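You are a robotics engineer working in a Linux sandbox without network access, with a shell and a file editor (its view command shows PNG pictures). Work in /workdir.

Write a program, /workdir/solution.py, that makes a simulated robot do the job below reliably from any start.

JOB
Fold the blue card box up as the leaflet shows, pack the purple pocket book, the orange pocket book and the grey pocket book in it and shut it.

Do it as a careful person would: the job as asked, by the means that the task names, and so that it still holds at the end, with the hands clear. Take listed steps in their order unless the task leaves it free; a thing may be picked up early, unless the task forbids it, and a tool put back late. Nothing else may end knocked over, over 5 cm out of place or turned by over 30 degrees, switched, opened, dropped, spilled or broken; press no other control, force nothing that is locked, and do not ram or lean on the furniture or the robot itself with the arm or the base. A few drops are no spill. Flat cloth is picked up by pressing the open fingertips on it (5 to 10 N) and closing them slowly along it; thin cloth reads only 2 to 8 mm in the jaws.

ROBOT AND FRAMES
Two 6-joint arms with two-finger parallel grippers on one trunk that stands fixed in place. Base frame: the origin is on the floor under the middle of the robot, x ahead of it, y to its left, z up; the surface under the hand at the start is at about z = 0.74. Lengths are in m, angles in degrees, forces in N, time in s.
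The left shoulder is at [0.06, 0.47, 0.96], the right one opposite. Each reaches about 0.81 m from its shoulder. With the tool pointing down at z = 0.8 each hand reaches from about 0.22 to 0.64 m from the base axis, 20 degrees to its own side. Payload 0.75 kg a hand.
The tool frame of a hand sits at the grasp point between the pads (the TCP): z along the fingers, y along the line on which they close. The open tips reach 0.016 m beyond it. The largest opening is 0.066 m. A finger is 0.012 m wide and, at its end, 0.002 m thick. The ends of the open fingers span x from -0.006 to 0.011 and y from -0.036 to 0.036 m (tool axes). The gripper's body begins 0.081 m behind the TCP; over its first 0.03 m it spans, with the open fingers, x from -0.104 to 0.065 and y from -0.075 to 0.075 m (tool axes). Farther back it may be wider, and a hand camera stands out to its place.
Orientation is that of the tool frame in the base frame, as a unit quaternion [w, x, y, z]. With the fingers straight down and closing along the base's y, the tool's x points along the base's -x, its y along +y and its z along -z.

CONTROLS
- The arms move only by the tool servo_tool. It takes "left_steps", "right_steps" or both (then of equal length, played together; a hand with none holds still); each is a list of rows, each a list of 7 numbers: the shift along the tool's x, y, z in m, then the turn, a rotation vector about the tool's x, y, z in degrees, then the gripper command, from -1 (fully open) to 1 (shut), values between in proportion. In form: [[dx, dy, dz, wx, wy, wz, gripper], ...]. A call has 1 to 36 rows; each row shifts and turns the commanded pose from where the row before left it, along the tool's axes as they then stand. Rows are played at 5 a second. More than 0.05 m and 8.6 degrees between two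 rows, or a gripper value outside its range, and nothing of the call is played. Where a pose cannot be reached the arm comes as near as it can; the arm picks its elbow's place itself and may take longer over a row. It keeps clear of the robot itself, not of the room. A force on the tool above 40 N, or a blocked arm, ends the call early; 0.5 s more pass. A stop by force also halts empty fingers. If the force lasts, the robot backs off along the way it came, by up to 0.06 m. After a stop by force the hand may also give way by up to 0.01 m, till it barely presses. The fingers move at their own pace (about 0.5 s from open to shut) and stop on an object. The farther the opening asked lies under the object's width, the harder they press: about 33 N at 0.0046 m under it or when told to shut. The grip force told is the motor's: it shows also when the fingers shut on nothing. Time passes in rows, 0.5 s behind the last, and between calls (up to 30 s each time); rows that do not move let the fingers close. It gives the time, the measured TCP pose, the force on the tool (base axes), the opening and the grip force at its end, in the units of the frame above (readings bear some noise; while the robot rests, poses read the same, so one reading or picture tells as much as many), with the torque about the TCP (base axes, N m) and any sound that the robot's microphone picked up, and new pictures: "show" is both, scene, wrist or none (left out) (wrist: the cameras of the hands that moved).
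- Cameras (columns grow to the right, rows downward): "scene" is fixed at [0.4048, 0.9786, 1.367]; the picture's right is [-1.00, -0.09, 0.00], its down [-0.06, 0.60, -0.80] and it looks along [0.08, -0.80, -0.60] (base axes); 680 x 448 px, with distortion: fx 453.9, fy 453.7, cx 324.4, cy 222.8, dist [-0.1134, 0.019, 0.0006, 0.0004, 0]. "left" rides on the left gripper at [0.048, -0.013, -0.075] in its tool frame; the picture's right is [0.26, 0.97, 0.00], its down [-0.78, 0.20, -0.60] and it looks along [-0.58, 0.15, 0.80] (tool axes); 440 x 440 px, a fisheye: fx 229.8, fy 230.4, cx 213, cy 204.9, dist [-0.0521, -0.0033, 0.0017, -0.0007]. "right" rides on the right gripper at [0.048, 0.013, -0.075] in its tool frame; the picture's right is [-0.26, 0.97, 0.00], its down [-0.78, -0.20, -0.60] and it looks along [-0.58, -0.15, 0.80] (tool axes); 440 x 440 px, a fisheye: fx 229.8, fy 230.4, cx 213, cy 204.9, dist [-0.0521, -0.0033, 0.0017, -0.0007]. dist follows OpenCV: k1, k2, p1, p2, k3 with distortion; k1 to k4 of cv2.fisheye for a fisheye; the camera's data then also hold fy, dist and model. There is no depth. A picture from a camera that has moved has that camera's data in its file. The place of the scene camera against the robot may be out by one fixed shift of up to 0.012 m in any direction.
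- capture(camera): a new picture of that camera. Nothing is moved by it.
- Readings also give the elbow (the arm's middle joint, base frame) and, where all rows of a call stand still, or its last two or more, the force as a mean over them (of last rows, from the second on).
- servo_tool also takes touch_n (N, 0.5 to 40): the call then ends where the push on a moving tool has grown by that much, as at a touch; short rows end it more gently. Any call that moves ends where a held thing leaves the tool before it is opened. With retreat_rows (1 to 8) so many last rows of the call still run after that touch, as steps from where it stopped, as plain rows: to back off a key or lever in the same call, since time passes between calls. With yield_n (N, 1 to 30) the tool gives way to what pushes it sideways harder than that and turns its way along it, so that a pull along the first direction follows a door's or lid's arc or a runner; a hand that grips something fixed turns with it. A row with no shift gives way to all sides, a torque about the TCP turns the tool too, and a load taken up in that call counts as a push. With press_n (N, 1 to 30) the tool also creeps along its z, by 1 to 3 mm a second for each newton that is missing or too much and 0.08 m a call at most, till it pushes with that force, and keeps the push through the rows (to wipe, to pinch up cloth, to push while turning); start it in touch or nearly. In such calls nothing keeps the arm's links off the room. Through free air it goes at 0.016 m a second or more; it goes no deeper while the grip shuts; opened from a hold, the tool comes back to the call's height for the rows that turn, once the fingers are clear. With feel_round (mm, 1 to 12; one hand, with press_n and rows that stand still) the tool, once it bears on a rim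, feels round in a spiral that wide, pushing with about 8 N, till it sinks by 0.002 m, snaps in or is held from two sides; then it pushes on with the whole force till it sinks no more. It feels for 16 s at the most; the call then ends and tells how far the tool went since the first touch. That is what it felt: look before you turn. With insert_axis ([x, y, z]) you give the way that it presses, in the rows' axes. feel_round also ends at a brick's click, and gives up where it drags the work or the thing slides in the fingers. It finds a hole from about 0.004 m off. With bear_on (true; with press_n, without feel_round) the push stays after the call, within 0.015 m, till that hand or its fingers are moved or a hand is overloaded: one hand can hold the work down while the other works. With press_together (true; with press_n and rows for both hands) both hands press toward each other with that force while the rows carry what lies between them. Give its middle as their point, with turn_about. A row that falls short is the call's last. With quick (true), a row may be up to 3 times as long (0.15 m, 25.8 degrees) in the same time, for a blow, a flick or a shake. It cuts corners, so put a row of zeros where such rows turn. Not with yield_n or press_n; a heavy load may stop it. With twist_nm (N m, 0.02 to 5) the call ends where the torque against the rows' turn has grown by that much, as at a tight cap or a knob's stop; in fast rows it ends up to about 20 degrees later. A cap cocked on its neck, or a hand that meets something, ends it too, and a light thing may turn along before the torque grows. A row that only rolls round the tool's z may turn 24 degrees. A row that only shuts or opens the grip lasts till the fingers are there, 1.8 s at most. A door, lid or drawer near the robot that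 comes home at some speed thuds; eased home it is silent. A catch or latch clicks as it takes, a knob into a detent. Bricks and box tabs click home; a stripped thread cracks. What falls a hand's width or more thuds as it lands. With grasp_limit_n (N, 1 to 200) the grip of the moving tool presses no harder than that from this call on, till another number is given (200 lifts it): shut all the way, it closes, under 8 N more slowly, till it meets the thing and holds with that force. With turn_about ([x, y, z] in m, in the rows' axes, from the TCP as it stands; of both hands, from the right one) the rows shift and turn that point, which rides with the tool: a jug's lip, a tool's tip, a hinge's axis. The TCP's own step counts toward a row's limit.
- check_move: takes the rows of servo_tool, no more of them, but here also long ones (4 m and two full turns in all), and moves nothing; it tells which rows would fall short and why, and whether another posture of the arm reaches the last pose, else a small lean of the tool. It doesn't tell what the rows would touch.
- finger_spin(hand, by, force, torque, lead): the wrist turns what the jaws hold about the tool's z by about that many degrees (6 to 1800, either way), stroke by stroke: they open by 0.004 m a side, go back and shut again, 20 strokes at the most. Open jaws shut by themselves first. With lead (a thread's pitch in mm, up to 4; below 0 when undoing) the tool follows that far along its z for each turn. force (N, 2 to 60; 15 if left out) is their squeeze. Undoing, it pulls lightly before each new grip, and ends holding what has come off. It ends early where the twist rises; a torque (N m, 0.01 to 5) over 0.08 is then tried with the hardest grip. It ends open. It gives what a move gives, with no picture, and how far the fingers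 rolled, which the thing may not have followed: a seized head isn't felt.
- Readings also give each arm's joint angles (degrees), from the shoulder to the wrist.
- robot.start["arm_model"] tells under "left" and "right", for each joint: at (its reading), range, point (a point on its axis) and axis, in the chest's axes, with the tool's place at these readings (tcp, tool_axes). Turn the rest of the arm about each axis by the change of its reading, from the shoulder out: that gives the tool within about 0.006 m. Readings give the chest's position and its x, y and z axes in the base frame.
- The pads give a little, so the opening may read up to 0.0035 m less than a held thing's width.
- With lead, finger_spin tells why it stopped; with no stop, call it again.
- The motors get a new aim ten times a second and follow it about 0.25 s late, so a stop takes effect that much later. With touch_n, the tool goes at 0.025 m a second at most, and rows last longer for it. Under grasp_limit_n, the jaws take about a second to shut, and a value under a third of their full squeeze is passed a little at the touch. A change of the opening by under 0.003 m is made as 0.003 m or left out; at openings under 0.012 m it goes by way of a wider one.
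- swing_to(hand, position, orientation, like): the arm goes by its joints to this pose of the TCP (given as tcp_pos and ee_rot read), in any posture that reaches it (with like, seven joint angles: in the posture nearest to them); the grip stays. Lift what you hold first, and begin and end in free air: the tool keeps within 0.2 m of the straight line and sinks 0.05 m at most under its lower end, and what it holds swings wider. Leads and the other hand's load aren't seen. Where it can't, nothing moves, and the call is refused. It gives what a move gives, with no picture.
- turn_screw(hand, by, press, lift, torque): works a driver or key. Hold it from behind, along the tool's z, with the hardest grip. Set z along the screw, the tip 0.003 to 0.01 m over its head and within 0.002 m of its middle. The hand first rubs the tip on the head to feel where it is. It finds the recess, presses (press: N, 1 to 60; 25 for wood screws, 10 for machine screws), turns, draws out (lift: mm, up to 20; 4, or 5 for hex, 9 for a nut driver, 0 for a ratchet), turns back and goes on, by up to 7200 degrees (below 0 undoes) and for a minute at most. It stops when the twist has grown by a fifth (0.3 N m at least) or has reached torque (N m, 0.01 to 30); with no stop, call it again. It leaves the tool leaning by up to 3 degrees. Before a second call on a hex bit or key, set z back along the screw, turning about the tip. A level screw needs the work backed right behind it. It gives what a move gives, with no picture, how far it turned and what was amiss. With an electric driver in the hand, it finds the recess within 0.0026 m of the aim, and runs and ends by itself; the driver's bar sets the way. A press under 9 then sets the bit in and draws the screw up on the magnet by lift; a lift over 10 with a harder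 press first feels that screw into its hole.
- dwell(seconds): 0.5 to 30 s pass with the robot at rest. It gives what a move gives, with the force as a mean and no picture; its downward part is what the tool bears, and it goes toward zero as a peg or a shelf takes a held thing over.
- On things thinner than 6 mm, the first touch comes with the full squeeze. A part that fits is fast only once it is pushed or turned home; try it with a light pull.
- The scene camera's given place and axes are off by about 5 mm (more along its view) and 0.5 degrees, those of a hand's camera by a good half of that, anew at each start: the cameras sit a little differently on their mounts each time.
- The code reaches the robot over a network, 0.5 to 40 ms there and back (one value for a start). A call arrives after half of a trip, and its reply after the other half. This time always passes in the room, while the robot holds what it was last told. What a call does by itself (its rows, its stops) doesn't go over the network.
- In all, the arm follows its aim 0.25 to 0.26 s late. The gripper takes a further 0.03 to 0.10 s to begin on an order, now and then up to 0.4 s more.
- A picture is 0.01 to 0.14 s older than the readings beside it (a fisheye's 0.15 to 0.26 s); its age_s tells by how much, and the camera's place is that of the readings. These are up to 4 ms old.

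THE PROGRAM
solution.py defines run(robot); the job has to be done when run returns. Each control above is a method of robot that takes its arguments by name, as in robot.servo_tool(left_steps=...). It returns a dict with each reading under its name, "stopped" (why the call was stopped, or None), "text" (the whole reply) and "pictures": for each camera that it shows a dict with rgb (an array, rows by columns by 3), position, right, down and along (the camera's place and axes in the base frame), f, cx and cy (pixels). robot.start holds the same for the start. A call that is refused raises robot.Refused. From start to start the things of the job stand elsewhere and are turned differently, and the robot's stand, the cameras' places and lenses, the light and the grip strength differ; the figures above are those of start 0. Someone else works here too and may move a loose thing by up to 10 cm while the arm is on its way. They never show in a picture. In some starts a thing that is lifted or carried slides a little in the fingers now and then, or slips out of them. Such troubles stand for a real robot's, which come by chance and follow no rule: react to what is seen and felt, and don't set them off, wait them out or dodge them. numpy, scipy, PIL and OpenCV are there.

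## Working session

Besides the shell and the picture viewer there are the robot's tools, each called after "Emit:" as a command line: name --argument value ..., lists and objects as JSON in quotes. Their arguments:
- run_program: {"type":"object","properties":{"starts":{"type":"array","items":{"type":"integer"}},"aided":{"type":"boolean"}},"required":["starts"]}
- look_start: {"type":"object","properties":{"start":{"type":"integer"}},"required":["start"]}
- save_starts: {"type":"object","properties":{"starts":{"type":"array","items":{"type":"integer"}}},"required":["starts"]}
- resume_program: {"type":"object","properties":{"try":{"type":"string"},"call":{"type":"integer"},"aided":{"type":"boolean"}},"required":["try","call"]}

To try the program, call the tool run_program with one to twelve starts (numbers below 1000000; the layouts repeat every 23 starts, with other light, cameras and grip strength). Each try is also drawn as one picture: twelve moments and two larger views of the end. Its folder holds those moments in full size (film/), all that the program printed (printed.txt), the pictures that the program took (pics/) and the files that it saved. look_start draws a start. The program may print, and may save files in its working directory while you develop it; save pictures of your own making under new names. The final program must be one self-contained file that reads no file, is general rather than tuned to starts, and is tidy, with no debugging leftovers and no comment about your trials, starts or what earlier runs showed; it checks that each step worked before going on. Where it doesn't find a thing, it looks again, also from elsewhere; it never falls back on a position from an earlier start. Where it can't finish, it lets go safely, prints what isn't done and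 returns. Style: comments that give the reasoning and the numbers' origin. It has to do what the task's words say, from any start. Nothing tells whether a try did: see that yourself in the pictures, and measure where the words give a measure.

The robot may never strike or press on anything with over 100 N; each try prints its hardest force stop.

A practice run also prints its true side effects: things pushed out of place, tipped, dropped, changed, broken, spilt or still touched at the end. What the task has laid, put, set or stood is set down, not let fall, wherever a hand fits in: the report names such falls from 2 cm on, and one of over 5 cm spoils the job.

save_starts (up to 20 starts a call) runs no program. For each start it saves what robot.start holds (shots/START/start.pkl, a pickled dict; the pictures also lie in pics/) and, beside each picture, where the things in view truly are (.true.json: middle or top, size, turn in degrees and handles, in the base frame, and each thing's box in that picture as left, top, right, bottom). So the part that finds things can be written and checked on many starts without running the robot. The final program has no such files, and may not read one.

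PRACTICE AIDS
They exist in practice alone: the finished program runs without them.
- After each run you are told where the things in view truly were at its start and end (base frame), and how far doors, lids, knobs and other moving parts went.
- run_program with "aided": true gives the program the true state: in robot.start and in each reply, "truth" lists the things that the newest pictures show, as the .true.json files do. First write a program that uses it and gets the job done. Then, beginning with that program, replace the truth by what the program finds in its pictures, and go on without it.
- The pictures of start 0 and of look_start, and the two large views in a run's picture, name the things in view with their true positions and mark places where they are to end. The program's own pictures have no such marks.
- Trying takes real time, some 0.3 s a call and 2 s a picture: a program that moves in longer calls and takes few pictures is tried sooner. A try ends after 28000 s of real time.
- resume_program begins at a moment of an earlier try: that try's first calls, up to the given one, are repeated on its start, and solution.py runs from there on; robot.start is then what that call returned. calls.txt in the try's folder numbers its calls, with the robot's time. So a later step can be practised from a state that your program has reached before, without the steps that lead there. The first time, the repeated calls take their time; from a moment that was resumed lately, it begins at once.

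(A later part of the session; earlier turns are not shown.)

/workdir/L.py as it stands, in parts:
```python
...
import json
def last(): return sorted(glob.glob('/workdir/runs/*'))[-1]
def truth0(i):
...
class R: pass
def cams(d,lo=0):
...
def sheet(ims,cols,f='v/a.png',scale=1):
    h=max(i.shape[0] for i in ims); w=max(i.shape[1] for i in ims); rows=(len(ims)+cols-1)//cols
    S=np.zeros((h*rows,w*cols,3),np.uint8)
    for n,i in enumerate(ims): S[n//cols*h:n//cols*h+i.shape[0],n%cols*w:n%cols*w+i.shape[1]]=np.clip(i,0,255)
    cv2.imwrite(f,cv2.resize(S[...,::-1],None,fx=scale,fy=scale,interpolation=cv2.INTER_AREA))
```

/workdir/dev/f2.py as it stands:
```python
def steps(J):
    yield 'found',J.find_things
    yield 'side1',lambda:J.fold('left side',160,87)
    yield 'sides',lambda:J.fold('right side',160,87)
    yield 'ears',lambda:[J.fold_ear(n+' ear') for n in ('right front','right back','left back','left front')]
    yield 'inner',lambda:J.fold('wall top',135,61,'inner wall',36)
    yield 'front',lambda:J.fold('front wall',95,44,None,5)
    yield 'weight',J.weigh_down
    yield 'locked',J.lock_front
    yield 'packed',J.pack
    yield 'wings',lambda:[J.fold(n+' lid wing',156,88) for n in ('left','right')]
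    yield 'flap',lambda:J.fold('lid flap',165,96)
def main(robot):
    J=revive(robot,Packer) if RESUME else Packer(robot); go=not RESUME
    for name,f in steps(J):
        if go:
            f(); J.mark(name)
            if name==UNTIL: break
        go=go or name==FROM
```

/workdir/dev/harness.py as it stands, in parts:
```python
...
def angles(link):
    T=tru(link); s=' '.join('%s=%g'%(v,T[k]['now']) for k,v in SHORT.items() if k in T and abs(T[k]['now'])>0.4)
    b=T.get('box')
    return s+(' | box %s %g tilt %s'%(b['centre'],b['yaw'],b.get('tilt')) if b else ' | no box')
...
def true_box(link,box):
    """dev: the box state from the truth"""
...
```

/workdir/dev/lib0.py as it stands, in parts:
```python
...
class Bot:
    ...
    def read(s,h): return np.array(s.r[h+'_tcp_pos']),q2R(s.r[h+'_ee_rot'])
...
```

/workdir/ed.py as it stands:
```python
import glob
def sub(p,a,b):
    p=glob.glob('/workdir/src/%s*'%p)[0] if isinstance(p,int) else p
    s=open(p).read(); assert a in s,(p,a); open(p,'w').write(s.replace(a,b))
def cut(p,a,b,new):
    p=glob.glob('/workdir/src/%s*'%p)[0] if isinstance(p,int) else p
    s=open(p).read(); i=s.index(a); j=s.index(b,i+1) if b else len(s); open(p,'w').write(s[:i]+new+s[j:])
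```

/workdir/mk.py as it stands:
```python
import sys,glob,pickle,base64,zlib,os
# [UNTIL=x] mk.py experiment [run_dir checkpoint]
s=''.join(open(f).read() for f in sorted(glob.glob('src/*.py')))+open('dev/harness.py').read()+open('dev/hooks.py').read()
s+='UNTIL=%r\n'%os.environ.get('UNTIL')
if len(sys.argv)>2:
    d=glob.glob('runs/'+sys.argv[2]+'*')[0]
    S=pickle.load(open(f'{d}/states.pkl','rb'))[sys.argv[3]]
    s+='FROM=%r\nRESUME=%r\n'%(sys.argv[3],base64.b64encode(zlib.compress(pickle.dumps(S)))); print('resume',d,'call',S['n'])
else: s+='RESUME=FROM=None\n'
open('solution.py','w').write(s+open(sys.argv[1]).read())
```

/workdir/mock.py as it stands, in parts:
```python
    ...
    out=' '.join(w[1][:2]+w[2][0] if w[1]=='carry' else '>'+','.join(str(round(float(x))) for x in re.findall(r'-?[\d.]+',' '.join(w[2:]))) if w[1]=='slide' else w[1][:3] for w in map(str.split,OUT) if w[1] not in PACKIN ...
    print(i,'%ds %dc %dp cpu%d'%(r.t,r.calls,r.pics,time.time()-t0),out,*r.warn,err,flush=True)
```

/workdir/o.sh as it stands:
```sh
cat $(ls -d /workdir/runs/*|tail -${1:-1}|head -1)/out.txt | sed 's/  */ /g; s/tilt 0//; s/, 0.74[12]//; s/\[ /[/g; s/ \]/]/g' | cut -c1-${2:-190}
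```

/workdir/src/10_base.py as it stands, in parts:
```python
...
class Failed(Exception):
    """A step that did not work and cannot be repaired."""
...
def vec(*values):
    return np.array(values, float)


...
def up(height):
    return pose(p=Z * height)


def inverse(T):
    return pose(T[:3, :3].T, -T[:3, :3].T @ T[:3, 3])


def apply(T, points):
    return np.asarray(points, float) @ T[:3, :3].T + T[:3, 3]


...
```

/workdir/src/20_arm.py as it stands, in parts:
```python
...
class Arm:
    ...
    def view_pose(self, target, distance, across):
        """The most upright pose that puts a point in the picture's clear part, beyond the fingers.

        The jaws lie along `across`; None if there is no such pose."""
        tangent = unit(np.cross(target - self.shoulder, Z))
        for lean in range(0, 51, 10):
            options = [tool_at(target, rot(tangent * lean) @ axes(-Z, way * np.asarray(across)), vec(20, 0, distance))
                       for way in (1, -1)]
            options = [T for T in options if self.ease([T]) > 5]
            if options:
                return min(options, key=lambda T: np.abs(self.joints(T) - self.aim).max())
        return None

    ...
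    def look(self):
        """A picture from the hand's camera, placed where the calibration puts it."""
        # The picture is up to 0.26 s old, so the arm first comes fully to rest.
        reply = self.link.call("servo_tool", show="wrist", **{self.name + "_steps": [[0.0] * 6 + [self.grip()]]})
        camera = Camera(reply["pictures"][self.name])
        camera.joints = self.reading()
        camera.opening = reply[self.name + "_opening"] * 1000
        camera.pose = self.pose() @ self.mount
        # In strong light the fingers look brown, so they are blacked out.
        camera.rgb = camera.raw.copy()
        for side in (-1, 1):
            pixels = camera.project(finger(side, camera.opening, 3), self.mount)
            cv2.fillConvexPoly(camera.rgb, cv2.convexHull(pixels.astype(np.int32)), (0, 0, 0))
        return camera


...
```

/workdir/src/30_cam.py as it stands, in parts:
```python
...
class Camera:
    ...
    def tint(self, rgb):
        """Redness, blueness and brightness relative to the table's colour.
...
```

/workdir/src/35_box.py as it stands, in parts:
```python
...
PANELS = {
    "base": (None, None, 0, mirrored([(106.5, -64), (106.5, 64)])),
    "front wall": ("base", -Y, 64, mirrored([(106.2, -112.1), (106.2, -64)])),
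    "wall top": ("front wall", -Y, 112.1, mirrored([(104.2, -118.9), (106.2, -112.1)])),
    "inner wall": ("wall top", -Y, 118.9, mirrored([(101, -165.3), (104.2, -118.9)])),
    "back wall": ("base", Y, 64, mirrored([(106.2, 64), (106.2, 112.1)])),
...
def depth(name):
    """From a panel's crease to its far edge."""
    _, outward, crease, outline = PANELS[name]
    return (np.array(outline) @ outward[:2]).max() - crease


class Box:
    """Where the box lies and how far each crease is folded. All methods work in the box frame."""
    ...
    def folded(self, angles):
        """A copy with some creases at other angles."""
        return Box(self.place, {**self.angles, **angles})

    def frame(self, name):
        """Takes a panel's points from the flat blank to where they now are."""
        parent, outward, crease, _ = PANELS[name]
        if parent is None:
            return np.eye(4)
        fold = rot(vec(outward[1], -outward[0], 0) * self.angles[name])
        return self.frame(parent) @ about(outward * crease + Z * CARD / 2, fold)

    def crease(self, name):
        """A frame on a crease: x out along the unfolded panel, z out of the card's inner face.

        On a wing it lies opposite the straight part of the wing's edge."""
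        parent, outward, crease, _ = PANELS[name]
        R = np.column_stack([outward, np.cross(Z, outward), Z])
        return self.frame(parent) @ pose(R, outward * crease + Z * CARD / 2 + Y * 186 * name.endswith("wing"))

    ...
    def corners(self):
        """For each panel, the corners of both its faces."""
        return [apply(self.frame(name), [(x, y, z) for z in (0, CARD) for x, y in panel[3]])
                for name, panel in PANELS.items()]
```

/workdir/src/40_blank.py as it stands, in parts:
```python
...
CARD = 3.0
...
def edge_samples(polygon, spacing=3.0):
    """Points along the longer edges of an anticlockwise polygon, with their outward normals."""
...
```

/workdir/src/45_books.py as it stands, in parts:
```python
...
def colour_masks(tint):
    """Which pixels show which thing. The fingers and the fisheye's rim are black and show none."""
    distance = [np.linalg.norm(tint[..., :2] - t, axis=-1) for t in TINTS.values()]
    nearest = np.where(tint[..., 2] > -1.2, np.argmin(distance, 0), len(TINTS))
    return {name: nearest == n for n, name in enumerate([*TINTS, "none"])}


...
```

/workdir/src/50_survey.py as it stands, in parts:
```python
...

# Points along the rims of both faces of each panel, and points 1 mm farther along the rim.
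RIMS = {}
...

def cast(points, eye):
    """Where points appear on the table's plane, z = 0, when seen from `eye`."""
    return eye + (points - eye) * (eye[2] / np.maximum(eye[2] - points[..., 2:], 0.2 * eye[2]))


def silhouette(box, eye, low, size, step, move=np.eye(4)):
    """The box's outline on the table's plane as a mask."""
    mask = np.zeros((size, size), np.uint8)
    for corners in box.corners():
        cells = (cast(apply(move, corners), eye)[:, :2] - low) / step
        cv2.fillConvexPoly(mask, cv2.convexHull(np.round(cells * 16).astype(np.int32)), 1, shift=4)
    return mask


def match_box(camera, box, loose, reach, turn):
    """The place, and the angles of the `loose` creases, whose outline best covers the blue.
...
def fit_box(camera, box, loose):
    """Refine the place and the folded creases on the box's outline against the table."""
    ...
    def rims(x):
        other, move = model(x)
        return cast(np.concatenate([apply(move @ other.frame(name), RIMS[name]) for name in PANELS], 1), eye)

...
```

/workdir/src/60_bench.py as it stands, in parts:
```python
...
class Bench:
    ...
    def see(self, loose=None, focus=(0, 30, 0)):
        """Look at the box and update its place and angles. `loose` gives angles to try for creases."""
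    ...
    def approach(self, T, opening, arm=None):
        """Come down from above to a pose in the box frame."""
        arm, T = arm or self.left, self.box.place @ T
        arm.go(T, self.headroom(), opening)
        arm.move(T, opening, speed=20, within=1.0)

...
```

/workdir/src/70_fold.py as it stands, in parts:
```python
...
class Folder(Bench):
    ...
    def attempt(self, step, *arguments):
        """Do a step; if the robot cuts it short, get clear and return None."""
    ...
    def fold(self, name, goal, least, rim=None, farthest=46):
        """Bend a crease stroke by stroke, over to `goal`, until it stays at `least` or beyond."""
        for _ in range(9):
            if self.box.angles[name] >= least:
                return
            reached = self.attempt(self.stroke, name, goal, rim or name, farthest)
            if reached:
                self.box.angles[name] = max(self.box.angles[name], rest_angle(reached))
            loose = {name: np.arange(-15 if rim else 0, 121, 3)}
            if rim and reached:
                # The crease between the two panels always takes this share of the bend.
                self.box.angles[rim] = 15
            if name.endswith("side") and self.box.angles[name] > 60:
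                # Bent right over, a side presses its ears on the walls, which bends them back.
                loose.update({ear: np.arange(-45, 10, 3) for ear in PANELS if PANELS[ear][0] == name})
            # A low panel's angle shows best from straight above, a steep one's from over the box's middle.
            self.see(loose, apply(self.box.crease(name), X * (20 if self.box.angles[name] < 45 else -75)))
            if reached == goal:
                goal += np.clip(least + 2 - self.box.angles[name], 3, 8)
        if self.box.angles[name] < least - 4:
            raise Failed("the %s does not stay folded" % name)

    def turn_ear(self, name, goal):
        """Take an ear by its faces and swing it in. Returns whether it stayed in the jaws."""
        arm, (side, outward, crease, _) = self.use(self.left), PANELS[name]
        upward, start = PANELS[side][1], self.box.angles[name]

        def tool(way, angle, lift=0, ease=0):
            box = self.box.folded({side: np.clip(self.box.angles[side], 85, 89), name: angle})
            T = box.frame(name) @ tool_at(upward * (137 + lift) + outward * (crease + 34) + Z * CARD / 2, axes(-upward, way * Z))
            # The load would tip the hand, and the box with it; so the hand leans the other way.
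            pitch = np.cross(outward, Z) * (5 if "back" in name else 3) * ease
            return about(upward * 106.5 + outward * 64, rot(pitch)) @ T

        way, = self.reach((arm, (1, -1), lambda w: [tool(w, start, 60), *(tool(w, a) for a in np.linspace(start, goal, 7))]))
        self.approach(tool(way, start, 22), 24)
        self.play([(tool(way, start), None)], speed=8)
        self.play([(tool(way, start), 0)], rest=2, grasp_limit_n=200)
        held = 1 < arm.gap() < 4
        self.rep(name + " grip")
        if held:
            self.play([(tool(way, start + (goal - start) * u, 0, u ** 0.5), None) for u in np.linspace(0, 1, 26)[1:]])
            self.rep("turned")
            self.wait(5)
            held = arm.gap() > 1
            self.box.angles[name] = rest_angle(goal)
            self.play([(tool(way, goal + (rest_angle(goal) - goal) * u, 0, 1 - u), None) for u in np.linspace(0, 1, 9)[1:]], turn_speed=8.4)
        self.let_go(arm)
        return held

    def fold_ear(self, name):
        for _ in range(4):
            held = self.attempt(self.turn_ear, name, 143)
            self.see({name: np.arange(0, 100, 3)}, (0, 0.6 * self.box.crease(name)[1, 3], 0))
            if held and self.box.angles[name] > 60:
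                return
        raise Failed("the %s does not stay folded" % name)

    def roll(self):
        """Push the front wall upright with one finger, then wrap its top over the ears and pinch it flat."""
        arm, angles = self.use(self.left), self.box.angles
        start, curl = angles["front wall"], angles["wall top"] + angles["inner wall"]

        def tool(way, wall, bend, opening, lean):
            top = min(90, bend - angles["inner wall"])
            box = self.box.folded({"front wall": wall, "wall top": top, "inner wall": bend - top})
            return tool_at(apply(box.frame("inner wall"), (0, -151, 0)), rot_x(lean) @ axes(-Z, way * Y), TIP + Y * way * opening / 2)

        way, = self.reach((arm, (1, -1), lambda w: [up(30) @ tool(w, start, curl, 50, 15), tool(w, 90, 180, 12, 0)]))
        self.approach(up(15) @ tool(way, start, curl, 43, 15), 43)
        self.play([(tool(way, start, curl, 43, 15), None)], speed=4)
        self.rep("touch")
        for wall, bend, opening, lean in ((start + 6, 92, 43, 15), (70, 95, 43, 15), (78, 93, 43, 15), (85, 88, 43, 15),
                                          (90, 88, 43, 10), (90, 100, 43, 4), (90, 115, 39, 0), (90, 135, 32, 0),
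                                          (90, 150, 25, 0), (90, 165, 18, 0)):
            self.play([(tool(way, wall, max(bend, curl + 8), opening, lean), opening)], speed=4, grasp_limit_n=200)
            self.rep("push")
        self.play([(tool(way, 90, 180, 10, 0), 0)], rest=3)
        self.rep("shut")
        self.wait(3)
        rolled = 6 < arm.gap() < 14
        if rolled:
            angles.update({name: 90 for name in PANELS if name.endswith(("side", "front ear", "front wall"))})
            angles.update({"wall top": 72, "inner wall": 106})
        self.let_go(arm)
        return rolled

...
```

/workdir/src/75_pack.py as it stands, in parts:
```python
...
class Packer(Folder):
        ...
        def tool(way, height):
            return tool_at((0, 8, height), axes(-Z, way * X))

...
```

```bash
cd /workdir && python3 - <<'EOF'
from ed import *
sub('mock.py',"            if o<1:","            if kw.get('grasp_limit_n')==9: o+=8\n            if o<1:")
sub('mock.py',"    print(i,'%ds %dc %dp cpu%d'%(r.t,r.calls,r.pics,time.time()-t0),out,","    out=re.sub('fou |sid |inn |fro |rol |loc cal cal cal ','',out)\n    print(i,'%ds c%d'%(r.t,time.time()-t0),out,")
EOF
timeout 550 python3 mock.py dev/f2.py > v/mock.txt; grep -c fla v/mock.txt; grep "FAIL\|:" v/mock.txt | cut -c1-250; sed -n '2p;9p;15p' v/mock.txt; python3 mk.py dev/f2.py 059 found
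cat > o.py <<'EOF'
import sys,glob,re
# o.py [run glob|-] [from call] [regex]: compact log, only angles that changed
a=sys.argv[1:]+['']*3
d=sorted(glob.glob('/workdir/runs/*'))[-1] if a[0] in('','-') else glob.glob('/workdir/runs/'+a[0])[0]
last={};n=0;on=False;lb=''
for l in open(d+'/out.txt'):
    def f(m):
        k,v=m.group(1),float(m.group(2))
        if abs(last.get(k,0)-v)<1: return ''
        last[k]=v; return '%s=%.0f '%(k,v)
    if l[0]=='#': on=int(l.split()[0][1:])>=int(a[1] or 0)
    if not on or not re.search(a[2],l) or re.match(r'\s+[~^]+$|.*checkpoint',l): continue
    if l[0]==' ' and 'File' not in l: continue
    l=re.sub(r'\b([A-Z]{2,3})=(-?[\d.]+) ',f,l.rstrip())
    l=re.sub(r'\s+',' ',l).replace('[ ','[').replace(' ]',']').replace('tilt 0','').replace('. ',' ').replace('.]',']').replace('File "solution.py", ','')
    l=re.sub(r', 0\.74[12]','',l).replace('[0.','[.').replace(', 0.',' .').replace('| box ','|').replace('tips ','').replace('open ','o')
    if '|' in l:
        h,b=l.rsplit('|',1); l=h+('' if b==lb else '|'+b); lb=b
    print(l[:200]); n+=1
    if n>70: print('...'); break
EOF
```

```text
23
1 1003s c3 ear cal cal car cal cal cal wei pac win >374,300,-79 fla 
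8 1133s c5 >466,114,56 >439,102,36 >346,152,-4 >361,152,-4 >376,152,-4 ear car cal car cal car cal wei >346,92,-4 pac >376,32,-4 >361,17,-4 win fla 
14 979s c3 ear >442,273,93 cal car cal car cal wei pac >457,295,83 win >517,303,93 fla 
resume runs/059_start2 call 54
```

Emit:
resume_program --try "059_start2" --call 54 --aided true

```text
start 2: the program ran to its end; ended at 339 s after 148 calls; force stops 0; side effects: none; picture: runs/060_start2/film.png
truly, at the start (base frame, m): blue card box middle [0.442, 0.254, 0.741], turned -82.0 degrees; purple pocket book middle [0.52, 0.003, 0.748], turned 72.0 degrees; blue card box inside top [0.443, 0.254, 0.743], turned -82.0 degrees; orange pocket book middle [0.408, -0.166, 0.748], turned 148.0 degrees; grey pocket book middle [0.356, 0.0, 0.748], turned -76.0 degrees; letter i block middle [0.285, -0.087, 0.752], turned -82.0 degrees; blue card box right front ear middle [0.371, 0.112, 0.741], turned to -0.0 degrees (shut 90.0, open 0.0); blue card box right side middle [0.46, 0.125, 0.741], turned to 0.0 degrees (shut 90.0, open 0.0); blue card box wall top middle [0.327, 0.238, 0.741], turned to -0.0 degrees (shut 90.0, open 0.0); blue card box front wall middle [0.354, 0.242, 0.741], turned to -0.0 degrees (shut 90.0, open 0.0); blue card box inner wall middle [0.301, 0.234, 0.741], turned to -0.0 degrees (shut 90.0, open 0.0); blue card box left front ear middle [0.335, 0.371, 0.741], turned to -0.0 degrees (shut 90.0, open 0.0); letter r block middle [0.523, -0.24, 0.752], turned -90.0 degrees; blue card box right back ear middle [0.547, 0.137, 0.741], turned to 0.0 degrees (shut 90.0, open 0.0); blue card box left side middle [0.424, 0.384, 0.741], turned to 0.0 degrees (shut 90.0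, open 0.0); blue card box back wall middle [0.529, 0.266, 0.741], turned to -0.0 degrees (shut 90.0, open 0.0)
truly, at the end (base frame, m): blue card box middle [0.441, 0.26, 0.742], turned -83.0 degrees; purple pocket book middle [0.52, 0.003, 0.748], turned 72.0 degrees; blue card box inside top [0.442, 0.261, 0.743], turned -83.0 degrees; orange pocket book middle [0.408, -0.166, 0.748], turned 148.0 degrees; grey pocket book middle [0.356, 0.0, 0.748], turned -76.0 degrees; blue card box right side middle [0.454, 0.15, 0.765], turned to 79.9 degrees (shut 90.0, open 0.0); blue card box front wall middle [0.353, 0.25, 0.742], turned to 0.8 degrees (shut 90.0, open 0.0); blue card box left side middle [0.428, 0.366, 0.766], turned to 90.3 degrees (shut 90.0, open 0.0); blue card box right front ear middle [0.366, 0.133, 0.764], turned to -14.3 degrees (shut 90.0, open 0.0); blue card box wall top middle [0.326, 0.247, 0.742], turned to -0.0 degrees (shut 90.0, open 0.0); blue card box back wall middle [0.528, 0.271, 0.742], turned to -0.0 degrees (shut 90.0, open 0.0); blue card box left front ear middle [0.341, 0.369, 0.766], turned to -27.9 degrees (shut 90.0, open 0.0); blue card box right back ear middle [0.541, 0.155, 0.764], turned to -13.0 degrees (shut 90.0, open 0.0); blue card box inner wall middle [0.299, 0.244, 0.743], turned to -0.0 degrees (shut 90.0, open 0.0); blue card box left back ear middle [0.511, 0.388, 0.766], turned to -27.9 degrees (shut 90.0, open 0.0); blue card box lid middle [0.611, 0.28, 0.742], turned to 0.2 degrees (shut 90.0, open 0.0)
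truly, parts that move: blue card box right front ear turns from 90 (shut) to 0 (open) degrees: -0 at the start, -35.2 to -0 on the way, -14.3 at the end; blue card box right side turns from 90 (shut) to 0 (open) degrees: 0 at the start, 0 to 148.9 on the way, 79.9 at the end; blue card box wall top turns from 90 (shut) to 0 (open) degrees: -0 at the start, -0 to -0 on the way, -0 at the end; blue card box front wall turns from 90 (shut) to 0 (open) degrees: -0 at the start, -0 to 0.8 on the way, 0.8 at the end; blue card box inner wall turns from 90 (shut) to 0 (open) degrees: -0 at the start, -0 to -0 on the way, -0 at the end; blue card box left front ear turns from 90 (shut) to 0 (open) degrees: -0 at the start, -55.8 to -0 on the way, -27.9 at the end; blue card box right back ear turns from 90 (shut) to 0 (open) degrees: 0 at the start, -35.2 to 0.1 on the way, -13 at the end; blue card box left side turns from 90 (shut) to 0 (open) degrees: 0 at the start, 0 to 153.8 on the way, 90.3 at the end
EXC
```

```bash
cd /workdir && python3 o.py - 0 '^(?!.*(closed|grip|turned))'
```

```text
#65 left side top 45 d=13 o=60.2/61.0 O=54.7 [-12 -0.1 2.6] [25.8 -0.1 39.9] o53.2 7.6 F [8 5 24] LS=59 |[.442 .255] -82 
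#73 see 0.99 180 err [0 1.8] 0.3 ls+2 LS=30 |[.442 .254] -82 
#80 left side top 45 d=20 o=59.2/60.2 O=39.1 [-18.7 0 2.5] [1.2 0 21.6] o27.6 0.2 F [5 3 16] LS=114 
#89 see 0.99 198 err [-0.2 2] 0.3 ls+3 LS=80 |[.443 .251] -82 
#97 left side top 35 d=46 o=49.8/51.9 O=36.2 [-43.6 -0.3 2.1] [-4.7 -0.3 28.9] o47.2 0.1 F [10 8 21] LS=111 |[.443 .253] -82 
#106 see 0.99 233 err [0 1.5] 0.3 ls+3 LS=91 LFE=-28 LBE=-28 |[.446 .247] -82 
#114 right side top 45 d=13 o=60.0/61.0 O=54.7 [24.1 -1.2 39.2] [-13 -1.2 2.5] o52.2 5.3 F [7 4 22] RS=57 |[.445 .249] -82 
#122 see 0.99 299 err [-0.1 1.6] 0.2 ls+4 rs+2 RS=29 |[.445 .25] -83 
#130 right side top 45 d=19 o=58.8/60.2 O=40.5 [.4 -1.3 21.9] [-19.7 -1.3 2.4] o28.0 0.0 F [6 4 18] RS=112 |[.444 .251] -83 
#139 see 0.99 198 err [-0 1.6] 0.3 ls+4 rs+3 RS=80 |[.443 .253] -83 
#150 right side top 35 d=46 o=50.2/51.5 O=36.2 [-7.8 -2.6 29.4] [-47.5 -1.7 2.2] o48.2 0.0 F [6 2 16] RS=110 |[.442 .255] -83 
#159 see 0.99 191 err [-0.2 1.4] 0.4 ls+4 rs+4 rfe+27 rbe+13 RS=88 RFE=-13 RBE=-13 |[.441 .26] -83 
#170 see 0.98 177 err [-0.1 1.8] 0.3 ls+4 rs+12 rfe+51 rbe+13 RS=80 RFE=-14 
#180 see 0.99 200 err [-0.3 1.1] 0.4 ls+4 rs+12 rfe+55 rbe+13 
#191 see 0.99 197 err [-0.3 0.8] 0.4 ls+4 rs+12 rfe+62 rbe+13 
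#202 see 0.99 198 err [-0.6 1] 0.3 ls+4 rs+12 rfe+59 rbe+13 
#202 Traceback (most recent call last):
 line 1563, in run
 line 1628, in main
 line 1616, in <lambda>
 line 1331, in fold_ear
<run_path>.Failed: the right front ear does not stay folded
```

```bash
cd /workdir && cat > vw.py <<'EOF'
# vw.py run n1 n2 ... : pictures with the true model drawn
exec(open('L.py').read()); import sys
d=glob.glob('runs/'+sys.argv[1]+'*')[0]; N=list(map(int,sys.argv[2:])); ims=[]
for c in cams(d,min(N)-1):
    if c.n in N: ims.append(cv2.resize(c.raw[:290],None,fx=1.5,fy=1.5,interpolation=cv2.INTER_CUBIC))
sheet(ims,2)
EOF
python3 vw.py 060 106 159
```

```text
(no output)
```

View /workdir/v/a.png

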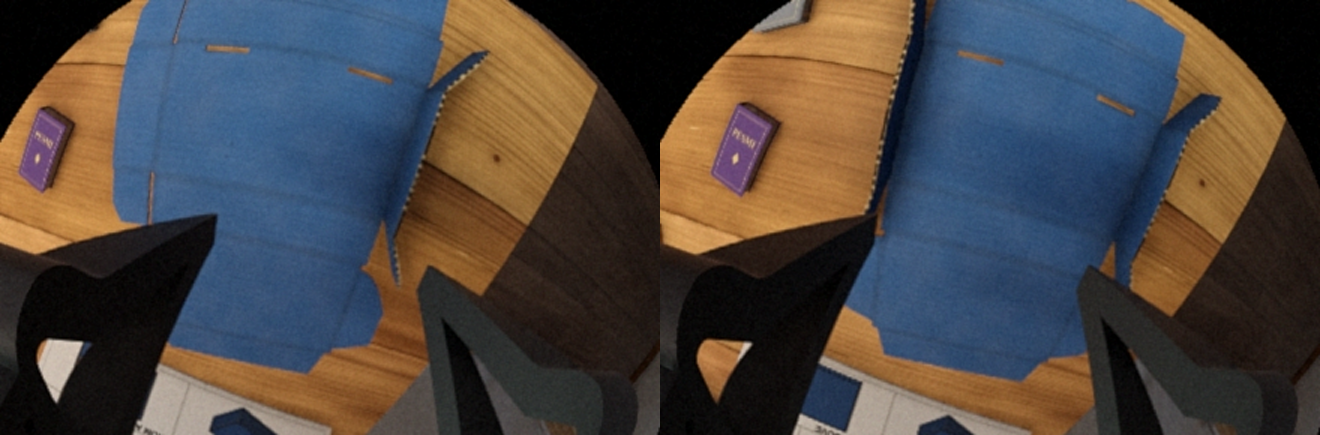

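```bash
cd /workdir && python3 - <<'EOF'
from ed import *
cut(50,'# Points along the rims','def cast','''# Points along the rim of each panel's inner face, and points 1 mm farther along the rim.
RIMS = {name: np.array([points, points + np.cross(Z, normals)])
        for name, panel in PANELS.items() for points, normals in [edge_samples(np.array(panel[3]), 4.0)]}


def faces(box, eye, move):
    """For each panel, what takes its inner face to the face turned to the eye; cut edges are not blue."""
    frames = {name: move @ box.frame(name) for name in PANELS}
    return {name: T if apply(inverse(T), eye)[2] > 0 else T @ up(-CARD) for name, T in frames.items()}


''')
cut(50,'''    for corners in box.corners():
        cells''','        cv2.fillConvexPoly','''    for name, T in faces(box, eye, move).items():
        cells = (cast(apply(T, [(x, y, CARD) for x, y in PANELS[name][3]]), eye)[:, :2] - low) / step
''')
sub(50,'''np.concatenate([apply(move @ other.frame(name), RIMS[name]) for name in PANELS], 1)''','''np.concatenate([apply(T, RIMS[name]) for name, T in faces(other, eye, move).items()], 1)''')
sub(45,'np.where(tint[..., 2] > -1.2,','np.where((tint[..., 2] > -1.2) | (tint[..., 1] > 0.95),')
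sub(20,'vec(20, 0, distance)','vec(8, 0, distance)')
cut(70,'''            if name.endswith("side") and self''','''            # A low panel's''','''            if name.endswith("side") and reached and reached > 150:
                # Bent right over, a side presses its ears on the walls, which bends them back.
                self.box.angles.update({ear: -20 for ear in PANELS if PANELS[ear][0] == name})
''')
cut(70,'''    def fold_ear''','''    def roll''','''    def fold_ear(self, name):
        def stays():
            self.see({name: np.arange(-45, 100, 3)}, self.box.crease(name)[:3, 3] * (0, 1.3, 0) + PANELS[PANELS[name][0]][1] * 30)
            return self.box.angles[name] > 60

        stays()
        if not any(all([self.attempt(self.turn_ear, name, 143), stays()]) for _ in range(3)):
            raise Failed("the %s does not stay folded" % name)

''')
sub(70,'self.approach(tool(way, start, 22), 24)','self.approach(tool(way, start, 22), 30)')
EOF
cat > t6.py <<'EOF'
exec(open('L.py').read())
for c in cams('runs/060_start2',55):
    l=R(); l.reply={'truth':list(c.truth.values())}; t=true_box(l,Box(np.eye(4),{'left side':90*(c.n>100)}))
    name='left side' if c.n<110 else 'right side'; lo={name:np.arange(0,121,3)}
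    b,ag=match_box(c,t.folded({name:t.angles[name]+12}),lo,30,4); b,n=fit_box(c,b,lo); print(c.n,round(ag,2),n,t.angles[name],round(b.angles[name],1),(inverse(t.place)@b.place)[:2,3])
EOF
python3 t6.py; python3 mk.py dev/f2.py 060 sides
```

```text
73 0.99 159 30.3 30.0 [-0.22  1.58]
89 0.99 191 80.1 79.3 [-0.13  1.77]
106 0.99 220 90.7 90.3 [0.02 1.39]
122 0.98 232 29.3 29.1 [0.31 1.43]
139 0.99 203 80.3 79.8 [-0.09  1.52]
159 0.99 202 87.9 88.0 [0.01 1.32]
170 0.99 207 79.9 79.7 [-0.26  1.64]
180 0.99 265 79.9 79.4 [-0.44  1.22]
191 0.99 256 79.9 79.4 [-0.4   0.97]
202 0.99 254 79.9 79.3 [-0.8   1.36]
resume runs/060_start2 call 159
```

Emit:
resume_program --try "060_start2" --call 159 --aided true

```text
start 2: the program ran to its end; ended at 796 s after 292 calls; force stops 1, the hardest at 48 N; side effects: none; picture: runs/061_start2/film.png
truly, at the start (base frame, m): blue card box middle [0.442, 0.254, 0.741], turned -82.0 degrees; purple pocket book middle [0.52, 0.003, 0.748], turned 72.0 degrees; blue card box inside top [0.443, 0.254, 0.743], turned -82.0 degrees; orange pocket book middle [0.408, -0.166, 0.748], turned 148.0 degrees; grey pocket book middle [0.356, 0.0, 0.748], turned -76.0 degrees; letter i block middle [0.285, -0.087, 0.752], turned -82.0 degrees; blue card box right front ear middle [0.371, 0.112, 0.741], turned to -0.0 degrees (shut 90.0, open 0.0); blue card box right side middle [0.46, 0.125, 0.741], turned to 0.0 degrees (shut 90.0, open 0.0); blue card box wall top middle [0.327, 0.238, 0.741], turned to -0.0 degrees (shut 90.0, open 0.0); blue card box front wall middle [0.354, 0.242, 0.741], turned to -0.0 degrees (shut 90.0, open 0.0); blue card box inner wall middle [0.301, 0.234, 0.741], turned to -0.0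 degrees (shut 90.0, open 0.0); blue card box left front ear middle [0.335, 0.371, 0.741], turned to -0.0 degrees (shut 90.0, open 0.0); letter r block middle [0.523, -0.24, 0.752], turned -90.0 degrees; blue card box right back ear middle [0.547, 0.137, 0.741], turned to 0.0 degrees (shut 90.0, open 0.0); blue card box left side middle [0.424, 0.384, 0.741], turned to 0.0 degrees (shut 90.0, open 0.0); blue card box back wall middle [0.529, 0.266, 0.741], turned to -0.0 degrees (shut 90.0, open 0.0)
truly, at the end (base frame, m): blue card box middle [0.461, 0.257, 0.741], turned -81.0 degrees; purple pocket book middle [0.561, 0.352, 0.751], turned -81.0 degrees; blue card box inside top [0.463, 0.258, 0.743], turned -81.0 degrees; orange pocket book middle [0.589, 0.204, 0.751], turned -81.0 degrees; grey pocket book middle [0.579, 0.277, 0.751], turned 98.0 degrees; blue card box inner wall middle [0.388, 0.246, 0.802], turned to 7.0 degrees (shut 90.0, open 0.0); blue card box wall top middle [0.371, 0.243, 0.782], turned to 73.2 degrees (shut 90.0, open 0.0); blue card box front wall middle [0.383, 0.245, 0.761], turned to 51.9 degrees (shut 90.0, open 0.0); blue card box right front ear middle [0.412, 0.171, 0.766], turned to 86.2 degrees (shut 90.0, open 0.0); blue card box left front ear middle [0.387, 0.324, 0.766], turned to 86.7 degrees (shut 90.0, open 0.0); blue card box right side middle [0.478, 0.152, 0.766], turned to 88.5 degrees (shut 90.0, open 0.0); blue card box right back ear middle [0.537, 0.188, 0.766], turned to 82.7 degrees (shut 90.0, open 0.0); blue card box left side middle [0.444, 0.363, 0.766], turned to 89.2 degrees (shut 90.0, open 0.0); blue card box left back ear middle [0.512, 0.347, 0.766], turned to 82.3 degrees (shut 90.0, open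 0.0); blue card box back wall middle [0.548, 0.272, 0.741], turned to -0.0 degrees (shut 90.0, open 0.0); blue card box lid middle [0.63, 0.285, 0.741], turned to 0.0 degrees (shut 90.0, open 0.0)
truly, parts that move: blue card box right front ear turns from 90 (shut) to 0 (open) degrees: -0 at the start, -35.2 to 143.3 on the way, 86.2 at the end; blue card box right side turns from 90 (shut) to 0 (open) degrees: 0 at the start, 0 to 148.9 on the way, 88.5 at the end; blue card box wall top turns from 90 (shut) to 0 (open) degrees: -0 at the start, -0 to 124.4 on the way, 73.2 at the end; blue card box front wall turns from 90 (shut) to 0 (open) degrees: -0 at the start, -0.1 to 91.2 on the way, 51.9 at the end; blue card box inner wall turns from 90 (shut) to 0 (open) degrees: -0 at the start, -0 to 18.1 on the way, 7 at the end; blue card box left front ear turns from 90 (shut) to 0 (open) degrees: -0 at the start, -55.8 to 141.3 on the way, 86.7 at the end; blue card box right back ear turns from 90 (shut) to 0 (open) degrees: 0 at the start, -35.2 to 142.7 on the way, 82.7 at the end; blue card box left side turns from 90 (shut) to 0 (open) degrees: 0 at the start, 0 to 153.8 on the way, 89.2 at the end
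EXC
```

```bash
cd /workdir && python3 o.py - 0 '^(?!.*(closed|grip))'
```

```text
#162 see 0.99 234 err [.2 1.3] 0.3 ls+4 rs+4 rbe+13 LS=90 RS=88 LFE=-28 RFE=-13 LBE=-28 RBE=-13 |[.441 .26] -83 
#168 turned [85.8 -30.7 34.5] [87.6 -29.4 34.4] o2.2 30.6 F [-6 -5 6] RS=92 RFE=143 |[.442 .258] -83 tilt 1
#175 see 0.99 202 err [-0.9 1.2] 0.5 ls+4 rs+3 rfe+4 rbe+13 RS=88 RFE=84 |[.441 .259] -84 
#178 see 1.00 199 err [-0.6 2.2] 0.3 ls+4 rs+3 rfe+4 rbe-2 
#188 turned [88.8 33.3 36.1] [87.2 34.5 36.2] o2.0 29.6 F [6 8 0] RS=92 RBE=143 FW=4 |[.442 .256 .745] -83 tilt 4
#195 see 0.99 156 err [-0.7 1.5] 0.2 ls+4 rs+3 rfe+4 rbe-2 RS=88 RBE=83 FW=1 |[.438 .258] -82 
#198 see 0.99 231 err [-0.4 2.1] 0.3 ls+4 rs+3 rfe+4 rbe-2 
#208 turned [-84.5 30 33.6] [-82.6 31.5 33.8] o2.4 30.2 F [3 6 0] LS=93 LBE=142 |[.435 .258 .743] -82 tilt 2
#215 see 0.99 211 err [-0.5 1.3] 0.3 ls+6 rs+3 rfe+4 lbe+4 rbe-2 LS=88 LBE=83 |[.436 .258] -82 
#218 see 0.99 208 err [-0.8 1.2] 0.4 ls+6 rs+3 rfe+4 lbe+4 rbe-2 
#227 turned [-85.6 -31.7 31.1] [-83.8 -33.1 31.3] o2.2 29.5 F [-1 -3 6] LS=92 LFE=141 |[.438 .262] -81 
#234 see 0.99 132 err [-0.4 1.7] 0.3 ls+6 rs+3 rfe+4 lbe+4 rbe-2 LS=88 LFE=82 |[.439 .261] -80 
#242 wall top top 45 d=9 o=58.6/62.5 O=57.6 [-6.1 0.6 2.4] [32.1 0.5 40.6] o54.0 8.4 F [10 -5 27] WT=38 IW=16 |[.438 .261] -80 
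#248 see 0.99 91 err [-0.4 1.4] 0.4 ls+6 rs+3 rfe+4 lbe+4 rbe-2 wt-10 iw+12 WT=17 IW=3 |[.441 .261] -80 
#256 wall top top 45 d=12 o=58.8/62.0 O=52.5 [-10.3 -0.5 2.3] [25.3 -0.7 38] o50.4 3.5 F [12 -8 25] WT=59 IW=18 |[.44 .261] -80 
#262 see 0.99 96 err [-0.8 1.6] 0.4 ls+6 rs+3 rfe+4 lbe+4 rbe-2 wt-8 iw+9 WT=31 IW=6 |[.443 .26] -80 
#272 wall top top 45 d=19 o=55.6/61.6 O=40.5 [-13.1 -1.3 2.1] [6.5 -1.5 21.8] o27.8 0.1 F [11 -5 18] WT=98 IW=14 
#281 see 0.96 140 err [-0.2 1.6] 0.4 ls+6 rs+3 rfe+4 lbe+4 rbe-2 wt-7 iw+8 WT=72 IW=7 |[.45 .259] -81 
#290 front wall top 45 d=5 o=51.6/53.1 O=49.7 [-1.8 0.4 2.5] [31.4 -0 36] o47.2 8.5 F [14 -7 26] LS=86 RS=86 LFE=84 FW=48 WT=91 |[.451 .259] -81 
#296 see 0.99 129 err [-1 1.9] 0.3 ls+8 rs+5 rfe+4 lbe+5 rbe-2 fw+3 iw+8 LFE=82 FW=23 |[.454 .259] -81 
#303 front wall top 45 d=5 o=47.6/48.3 O=43.2 [-2.7 0.2 2.6] [27.4 -0.1 33] o42.8 4.8 F [13 -8 26] LS=85 RS=85 LFE=87 RFE=87 FW=73 |[.452 .259] -81 
#309 see 0.98 148 err [-0.1 2] 0.3 ls+10 rs+7 rfe+4 lbe+5 rbe-2 wt-8 iw+8 LFE=82 RFE=83 FW=39 WT=73 |[.455 .259] -81 
#318 front wall top 45 d=5 o=38.0/42.3 O=35.9 [-2 -1.3 2.4] [20.5 -1.2 25.1] o32.0 0.0 F [13 -8 23] LFE=101 RFE=101 FW=91 WT=67 |[.453 .258] -81 
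#326 see 0.97 202 err [-0.2 3.1] 0.3 ls+9 rs+7 lfe-2 rfe+4 lbe+5 rbe-2 iw+8 LFE=83 RFE=83 FW=52 |[.457 .258] -81 
#329 purple 0.71 [521 3] err [1 0] 0
#337 carry left gap 0.0 h 70 tilt [0 -20]
#341 purple 0.21 [477 -2] err [5 -10] 29
#344 purple 0.77 [475 9] err [3 1] 1
#350 carry left gap 53.2 h 70 tilt [0 -10]
#361 purple 0.58 [558 353] err [1 1] -1
#366 orange 0.66 [414 -166] err [6 -0] 0
#370 carry right gap 53.2 h 44 tilt [0 -5]
#382 orange 0.97 [320 81] err [2 -1] -1
#388 orange 0.99 [320 81] err [2 -1] 0
#395 carry left gap 53.2 h 99 tilt [0 0]
#407 orange 0.67 [587 205] err [2 1] 2
#410 grey 0.85 [359 -0] err [3 -0] 1
#415 carry left gap 53.2 h 99 tilt [0 0]
#427 grey 0.47 [577 278] err [1 1] 0
#430 see 0.96 174 err [-0.2 2] 0.2 ls+9 rs+7 lfe-2 rfe+4 lbe+5 rbe-2 wt-2 iw+8 
#437 touch [.3 -113.8 60] [.2 -72 71.2] o43.2 0.0 F [0 1 3] WT=71 
#438 push [1.8 -101.4 54.6] [1.8 -59.7 65.8] o43.2 0.1 F [-4 -3 3] FW=58 WT=81 
#439 push [2.1 -86.7 50.3] [2.2 -45 61.6] o43.2 0.0 F [-4 -4 3] RS=84 LFE=86 RFE=86 FW=69 WT=84 
#440 push [2.4 -79.2 47.9] [2.5 -37.5 59.2] o43.2 0.1 F [-3 -4 3] LFE=93 RFE=94 FW=75 
#441 push [3.1 -73.3 47.6] [3.2 -31.6 58.9] o43.2 0.1 F [-4 -6 5] LFE=95 RFE=95 FW=77 |[.458 .258] -81 
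#442 push [3.1 -69.3 48.5] [3.4 -26.8 56.3] o43.2 0.2 F [-5 -6 4] LS=86 RS=86 LFE=100 RFE=101 FW=82 
#443 push [3.4 -66.9 48.6] [3.7 -23.8 52.2] o43.2 0.0 F [-5 -6 10] LS=88 RS=88 LFE=102 RFE=104 FW=84 WT=86 IW=8 
#444 push [3.3 -61.9 48.8] [3.6 -22.1 49.7] o39.8 1.4 F [-6 -6 20] LS=89 RS=89 RFE=106 FW=90 WT=84 
#445 the left arm was stopped in row 3 (left hand): the force on the tool passed its limit at 48 N (the readings are from after the stop); the commanded pose is now the measured one
#451 see 0.99 213 err [-0.6 1.9] 0.3 ls+5 rs+3 lfe-6 lbe+5 rbe-2 fw-2 wt-8 iw+8 LFE=87 RFE=86 FW=52 WT=73 IW=7 |[.461 .257] -81 
#451 Traceback (most recent call last):
 line 1568, in run
 line 1633, in main
 line 1404, in lock_front
<run_path>.Failed: the front wall is not rolled
```

```bash
cd /workdir && python3 - <<'EOF'
from ed import *
sub(70,'self.box.angles[rim] = 15','self.box.angles[rim] = 7')
sub(70,'-15 if rim','-9 if rim')
sub(70,'85, 89), name','88, 91), name')
sub(70,'outward * (crease + 34)','outward * (crease + depth(name) - 17)')
sub(70,'self.turn_ear, name, 143)','self.turn_ear, name, 151)')
sub('dev/f2.py','160,87','165,90.5')
EOF
python3 mk.py dev/f2.py 059 found; python3 vw.py 061 361 427
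```

```text
resume runs/059_start2 call 54
```

Emit:
resume_program --try "059_start2" --call 54 --aided true

```text
start 2: the program ran to its end; ended at 459 s after 192 calls; force stops 0; side effects: none; picture: runs/062_start2/film.png
truly, at the start (base frame, m): blue card box middle [0.442, 0.254, 0.741], turned -82.0 degrees; purple pocket book middle [0.52, 0.003, 0.748], turned 72.0 degrees; blue card box inside top [0.443, 0.254, 0.743], turned -82.0 degrees; orange pocket book middle [0.408, -0.166, 0.748], turned 148.0 degrees; grey pocket book middle [0.356, 0.0, 0.748], turned -76.0 degrees; letter i block middle [0.285, -0.087, 0.752], turned -82.0 degrees; blue card box right front ear middle [0.371, 0.112, 0.741], turned to -0.0 degrees (shut 90.0, open 0.0); blue card box right side middle [0.46, 0.125, 0.741], turned to 0.0 degrees (shut 90.0, open 0.0); blue card box wall top middle [0.327, 0.238, 0.741], turned to -0.0 degrees (shut 90.0, open 0.0); blue card box front wall middle [0.354, 0.242, 0.741], turned to -0.0 degrees (shut 90.0, open 0.0); blue card box inner wall middle [0.301, 0.234, 0.741], turned to -0.0 degrees (shut 90.0, open 0.0); blue card box left front ear middle [0.335, 0.371, 0.741], turned to -0.0 degrees (shut 90.0, open 0.0); letter r block middle [0.523, -0.24, 0.752], turned -90.0 degrees; blue card box right back ear middle [0.547, 0.137, 0.741], turned to 0.0 degrees (shut 90.0, open 0.0); blue card box left side middle [0.424, 0.384, 0.741], turned to 0.0 degrees (shut 90.0, open 0.0); blue card box back wall middle [0.529, 0.266, 0.741], turned to -0.0 degrees (shut 90.0, open 0.0)
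truly, at the end (base frame, m): blue card box middle [0.316, 0.345, 0.742], turned -148.0 degrees; purple pocket book middle [0.52, 0.003, 0.748], turned 72.0 degrees; orange pocket book middle [0.408, -0.166, 0.748], turned 148.0 degrees; grey pocket book middle [0.356, 0.0, 0.748], turned -76.0 degrees; blue card box left back ear middle [0.437, 0.322, 0.766], turned to 35.9 degrees (shut 90.0, open 0.0); blue card box left lid wing middle [0.509, 0.259, 0.742], turned to 0.0 degrees (shut 90.0, open 0.0); blue card box left side middle [0.407, 0.401, 0.766], turned to 88.8 degrees (shut 90.0, open 0.0); blue card box lid middle [0.406, 0.199, 0.742], turned to 0.3 degrees (shut 90.0, open 0.0); blue card box back wall middle [0.362, 0.27, 0.742], turned to -0.4 degrees (shut 90.0, open 0.0); blue card box right back ear middle [0.279, 0.25, 0.767], turned to 87.8 degrees (shut 90.0, open 0.0); blue card box lid flap middle [0.447, 0.132, 0.741], turned to 0.0 degrees (shut 90.0, open 0.0); blue card box left front ear middle [0.379, 0.482, 0.765], turned to -38.1 degrees (shut 90.0, open 0.0); blue card box right side middle [0.224, 0.289, 0.766], turned to 87.3 degrees (shut 90.0, open 0.0); blue card box right lid wing middle [0.305, 0.134, 0.742], turned to 0.6 degrees (shut 90.0, open 0.0); blue card box right front ear middle [0.216, 0.357, 0.767], turned to 87.2 degrees (shut 90.0, open 0.0); blue card box front wall middle [0.27, 0.42, 0.742], turned to 0.6 degrees (shut 90.0, open 0.0)
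truly, parts that move: blue card box right front ear turns from 90 (shut) to 0 (open) degrees: -0 at the start, -74 to 150.2 on the way, 87.2 at the end; blue card box right side turns from 90 (shut) to 0 (open) degrees: 0 at the start, 0 to 159.6 on the way, 87.3 at the end; blue card box wall top turns from 90 (shut) to 0 (open) degrees: -0 at the start, -0 to -0 on the way, 0 at the end; blue card box front wall turns from 90 (shut) to 0 (open) degrees: -0 at the start, -0 to 1.8 on the way, 0.6 at the end; blue card box inner wall turns from 90 (shut) to 0 (open) degrees: -0 at the start, -0 to -0 on the way, -0 at the end; blue card box left front ear turns from 90 (shut) to 0 (open) degrees: -0 at the start, -70.3 to -0 on the way, -38.1 at the end; blue card box right back ear turns from 90 (shut) to 0 (open) degrees: 0 at the start, -73.9 to 151.1 on the way, 87.8 at the end; blue card box left side turns from 90 (shut) to 0 (open) degrees: 0 at the start, 0 to 158.3 on the way, 88.8 at the end
EXC
```

```bash
cd /workdir && python3 o.py - 0 '^(?!.*(top|grip))' | sed 's/see 0.9. [0-9]* err \[[^]]*\] [-0-9.]*//'
```

```text
#70  LS=30 |[.441 .254] -83 
#78 closed g=145 end=12.5 [-14 0.6 2.5] [-6.5 0.5 10.1] o10.6 0.1 F [10 7 25] LS=134 LFE=-2 LBE=-2 |[.44 .254] -83 
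#86  LS=78 |[.442 .249] -83 
#95 closed g=165 end=14.6 [-40.4 -0.8 2.5] [-22.8 -0.8 15.3] o21.8 10.8 F [10 8 28] LS=149 LFE=-33 LBE=-33 |[.442 .25] -83 
#103  lfe+18 lbe+18 LS=93 LFE=-38 LBE=-38 |[.444 .243] -83 
#118  lbe+18 RS=28 |[.443 .248] -83 
#128 closed g=144 end=12.5 [-9.1 -4.5 9.8] [-16.8 -4.6 2.2] o10.8 0.0 F [7 3 18] RS=130 |[.441 .251] -84 
#136  lfe+18 lbe+18 RS=74 |[.442 .252] -84 
#144 closed g=165 end=14.5 [-24.6 -3.3 16.8] [-40.8 -3.3 5.3] o19.8 9.3 F [9 4 20] RS=144 RFE=-14 RBE=-14 |[.44 .255] -84 
#152  lfe+18 rfe-6 lbe+18 rbe-6 RS=88 |[.44 .259] -84 
#160 closed g=169 end=12.5 [-26.8 -2.3 15.2] [-40.1 -2.2 5.6] o16.4 9.6 F [9 3 22] RS=149 RFE=-30 RBE=-30 |[.439 .262] -85 
#168  lfe+18 rfe+16 lbe+18 rbe+16 RS=94 RFE=-36 RBE=-36 |[.438 .27] -85 
#171  lfe+18 lbe+18 rbe+16 
#181 turned [84.6 -20.4 32.1] [86.3 -19.4 32.1] o2.0 29.9 F [-5 -3 5] RFE=150 |[.44 .266] -85 
#188  rs+4 lfe+18 rfe+2 lbe+18 rbe+16 RS=90 RFE=88 |[.439 .267] -86 
#191  rs+4 rfe+2 lbe+18 rbe-2 
#191 slide [416.02 250.46] -66
#199 see 0.87 28 err [3.5 6.1] 12.4 rs+4 lfe+18 rfe+2 lbe+18 rbe-2 |[.409 .266] -82 
#199  rs+4 lfe+18 rfe+2 lbe+18 rbe-2 
#199 slide [397.95 227.6] -72
#209  rs+4 lfe+18 rfe+3 lbe+18 rbe-2 |[.4 .235] -80 
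#217 turned [88.9 27.1 32.6] [87.2 28 32.6] o2.0 30.2 F [-5 -3 5] RS=92 RBE=151 FW=1 |[.4 .234] -80 tilt 1
#224  rs+7 rfe+3 lbe+18 rbe-4 RS=87 RBE=88 |[.399 .234] -80 
#227  rs+7 lfe+18 rfe+3 rbe-4 
#234 turned [-85.3 23.9 31.7] [-83.7 24.8 31.7] o1.8 29.9 F [4 4 -2] LS=92 LBE=80 |[.315 .345 .743] -149 tilt 1
#241 see 0.45 0 err [13 86.1] 63.2 ls+4 rs+7 lfe+18 rfe+3 lbe+54 rbe-4 LS=89 LBE=36 |[.316 .345] -148 
#241 see 0.84 0 err [64.6 9.7] 31.2 ls+4 rs+7 lfe+18 rfe+3 lbe+54 rbe-4 
#243 see 0.44 0 err [10.9 81.5] 63.2 ls+4 rs+7 lfe+18 rfe+3 lbe+54 rbe-4 
#243 see 0.83 0 err [64.6 9.7] 31.2 ls+4 rs+7 lfe+18 rfe+3 lbe+54 rbe-4 
#246 see 0.41 0 err [23.5 113.3] 65.2 ls+4 rs+7 lfe+18 rfe+3 lbe+54 rbe-4 
#246 see 0.81 0 err [67.8 12.3] 31.2 ls+4 rs+7 lfe+18 rfe+3 lbe+54 rbe-4 
#246 Traceback (most recent call last):
 line 1568, in run
 line 1633, in main
 line 1621, in <lambda>
 line 1335, in fold_ear
 line 1335, in <genexpr>
 line 1331, in stays
 line 1103, in see
<run_path>.Failed: the box does not look as it should
```

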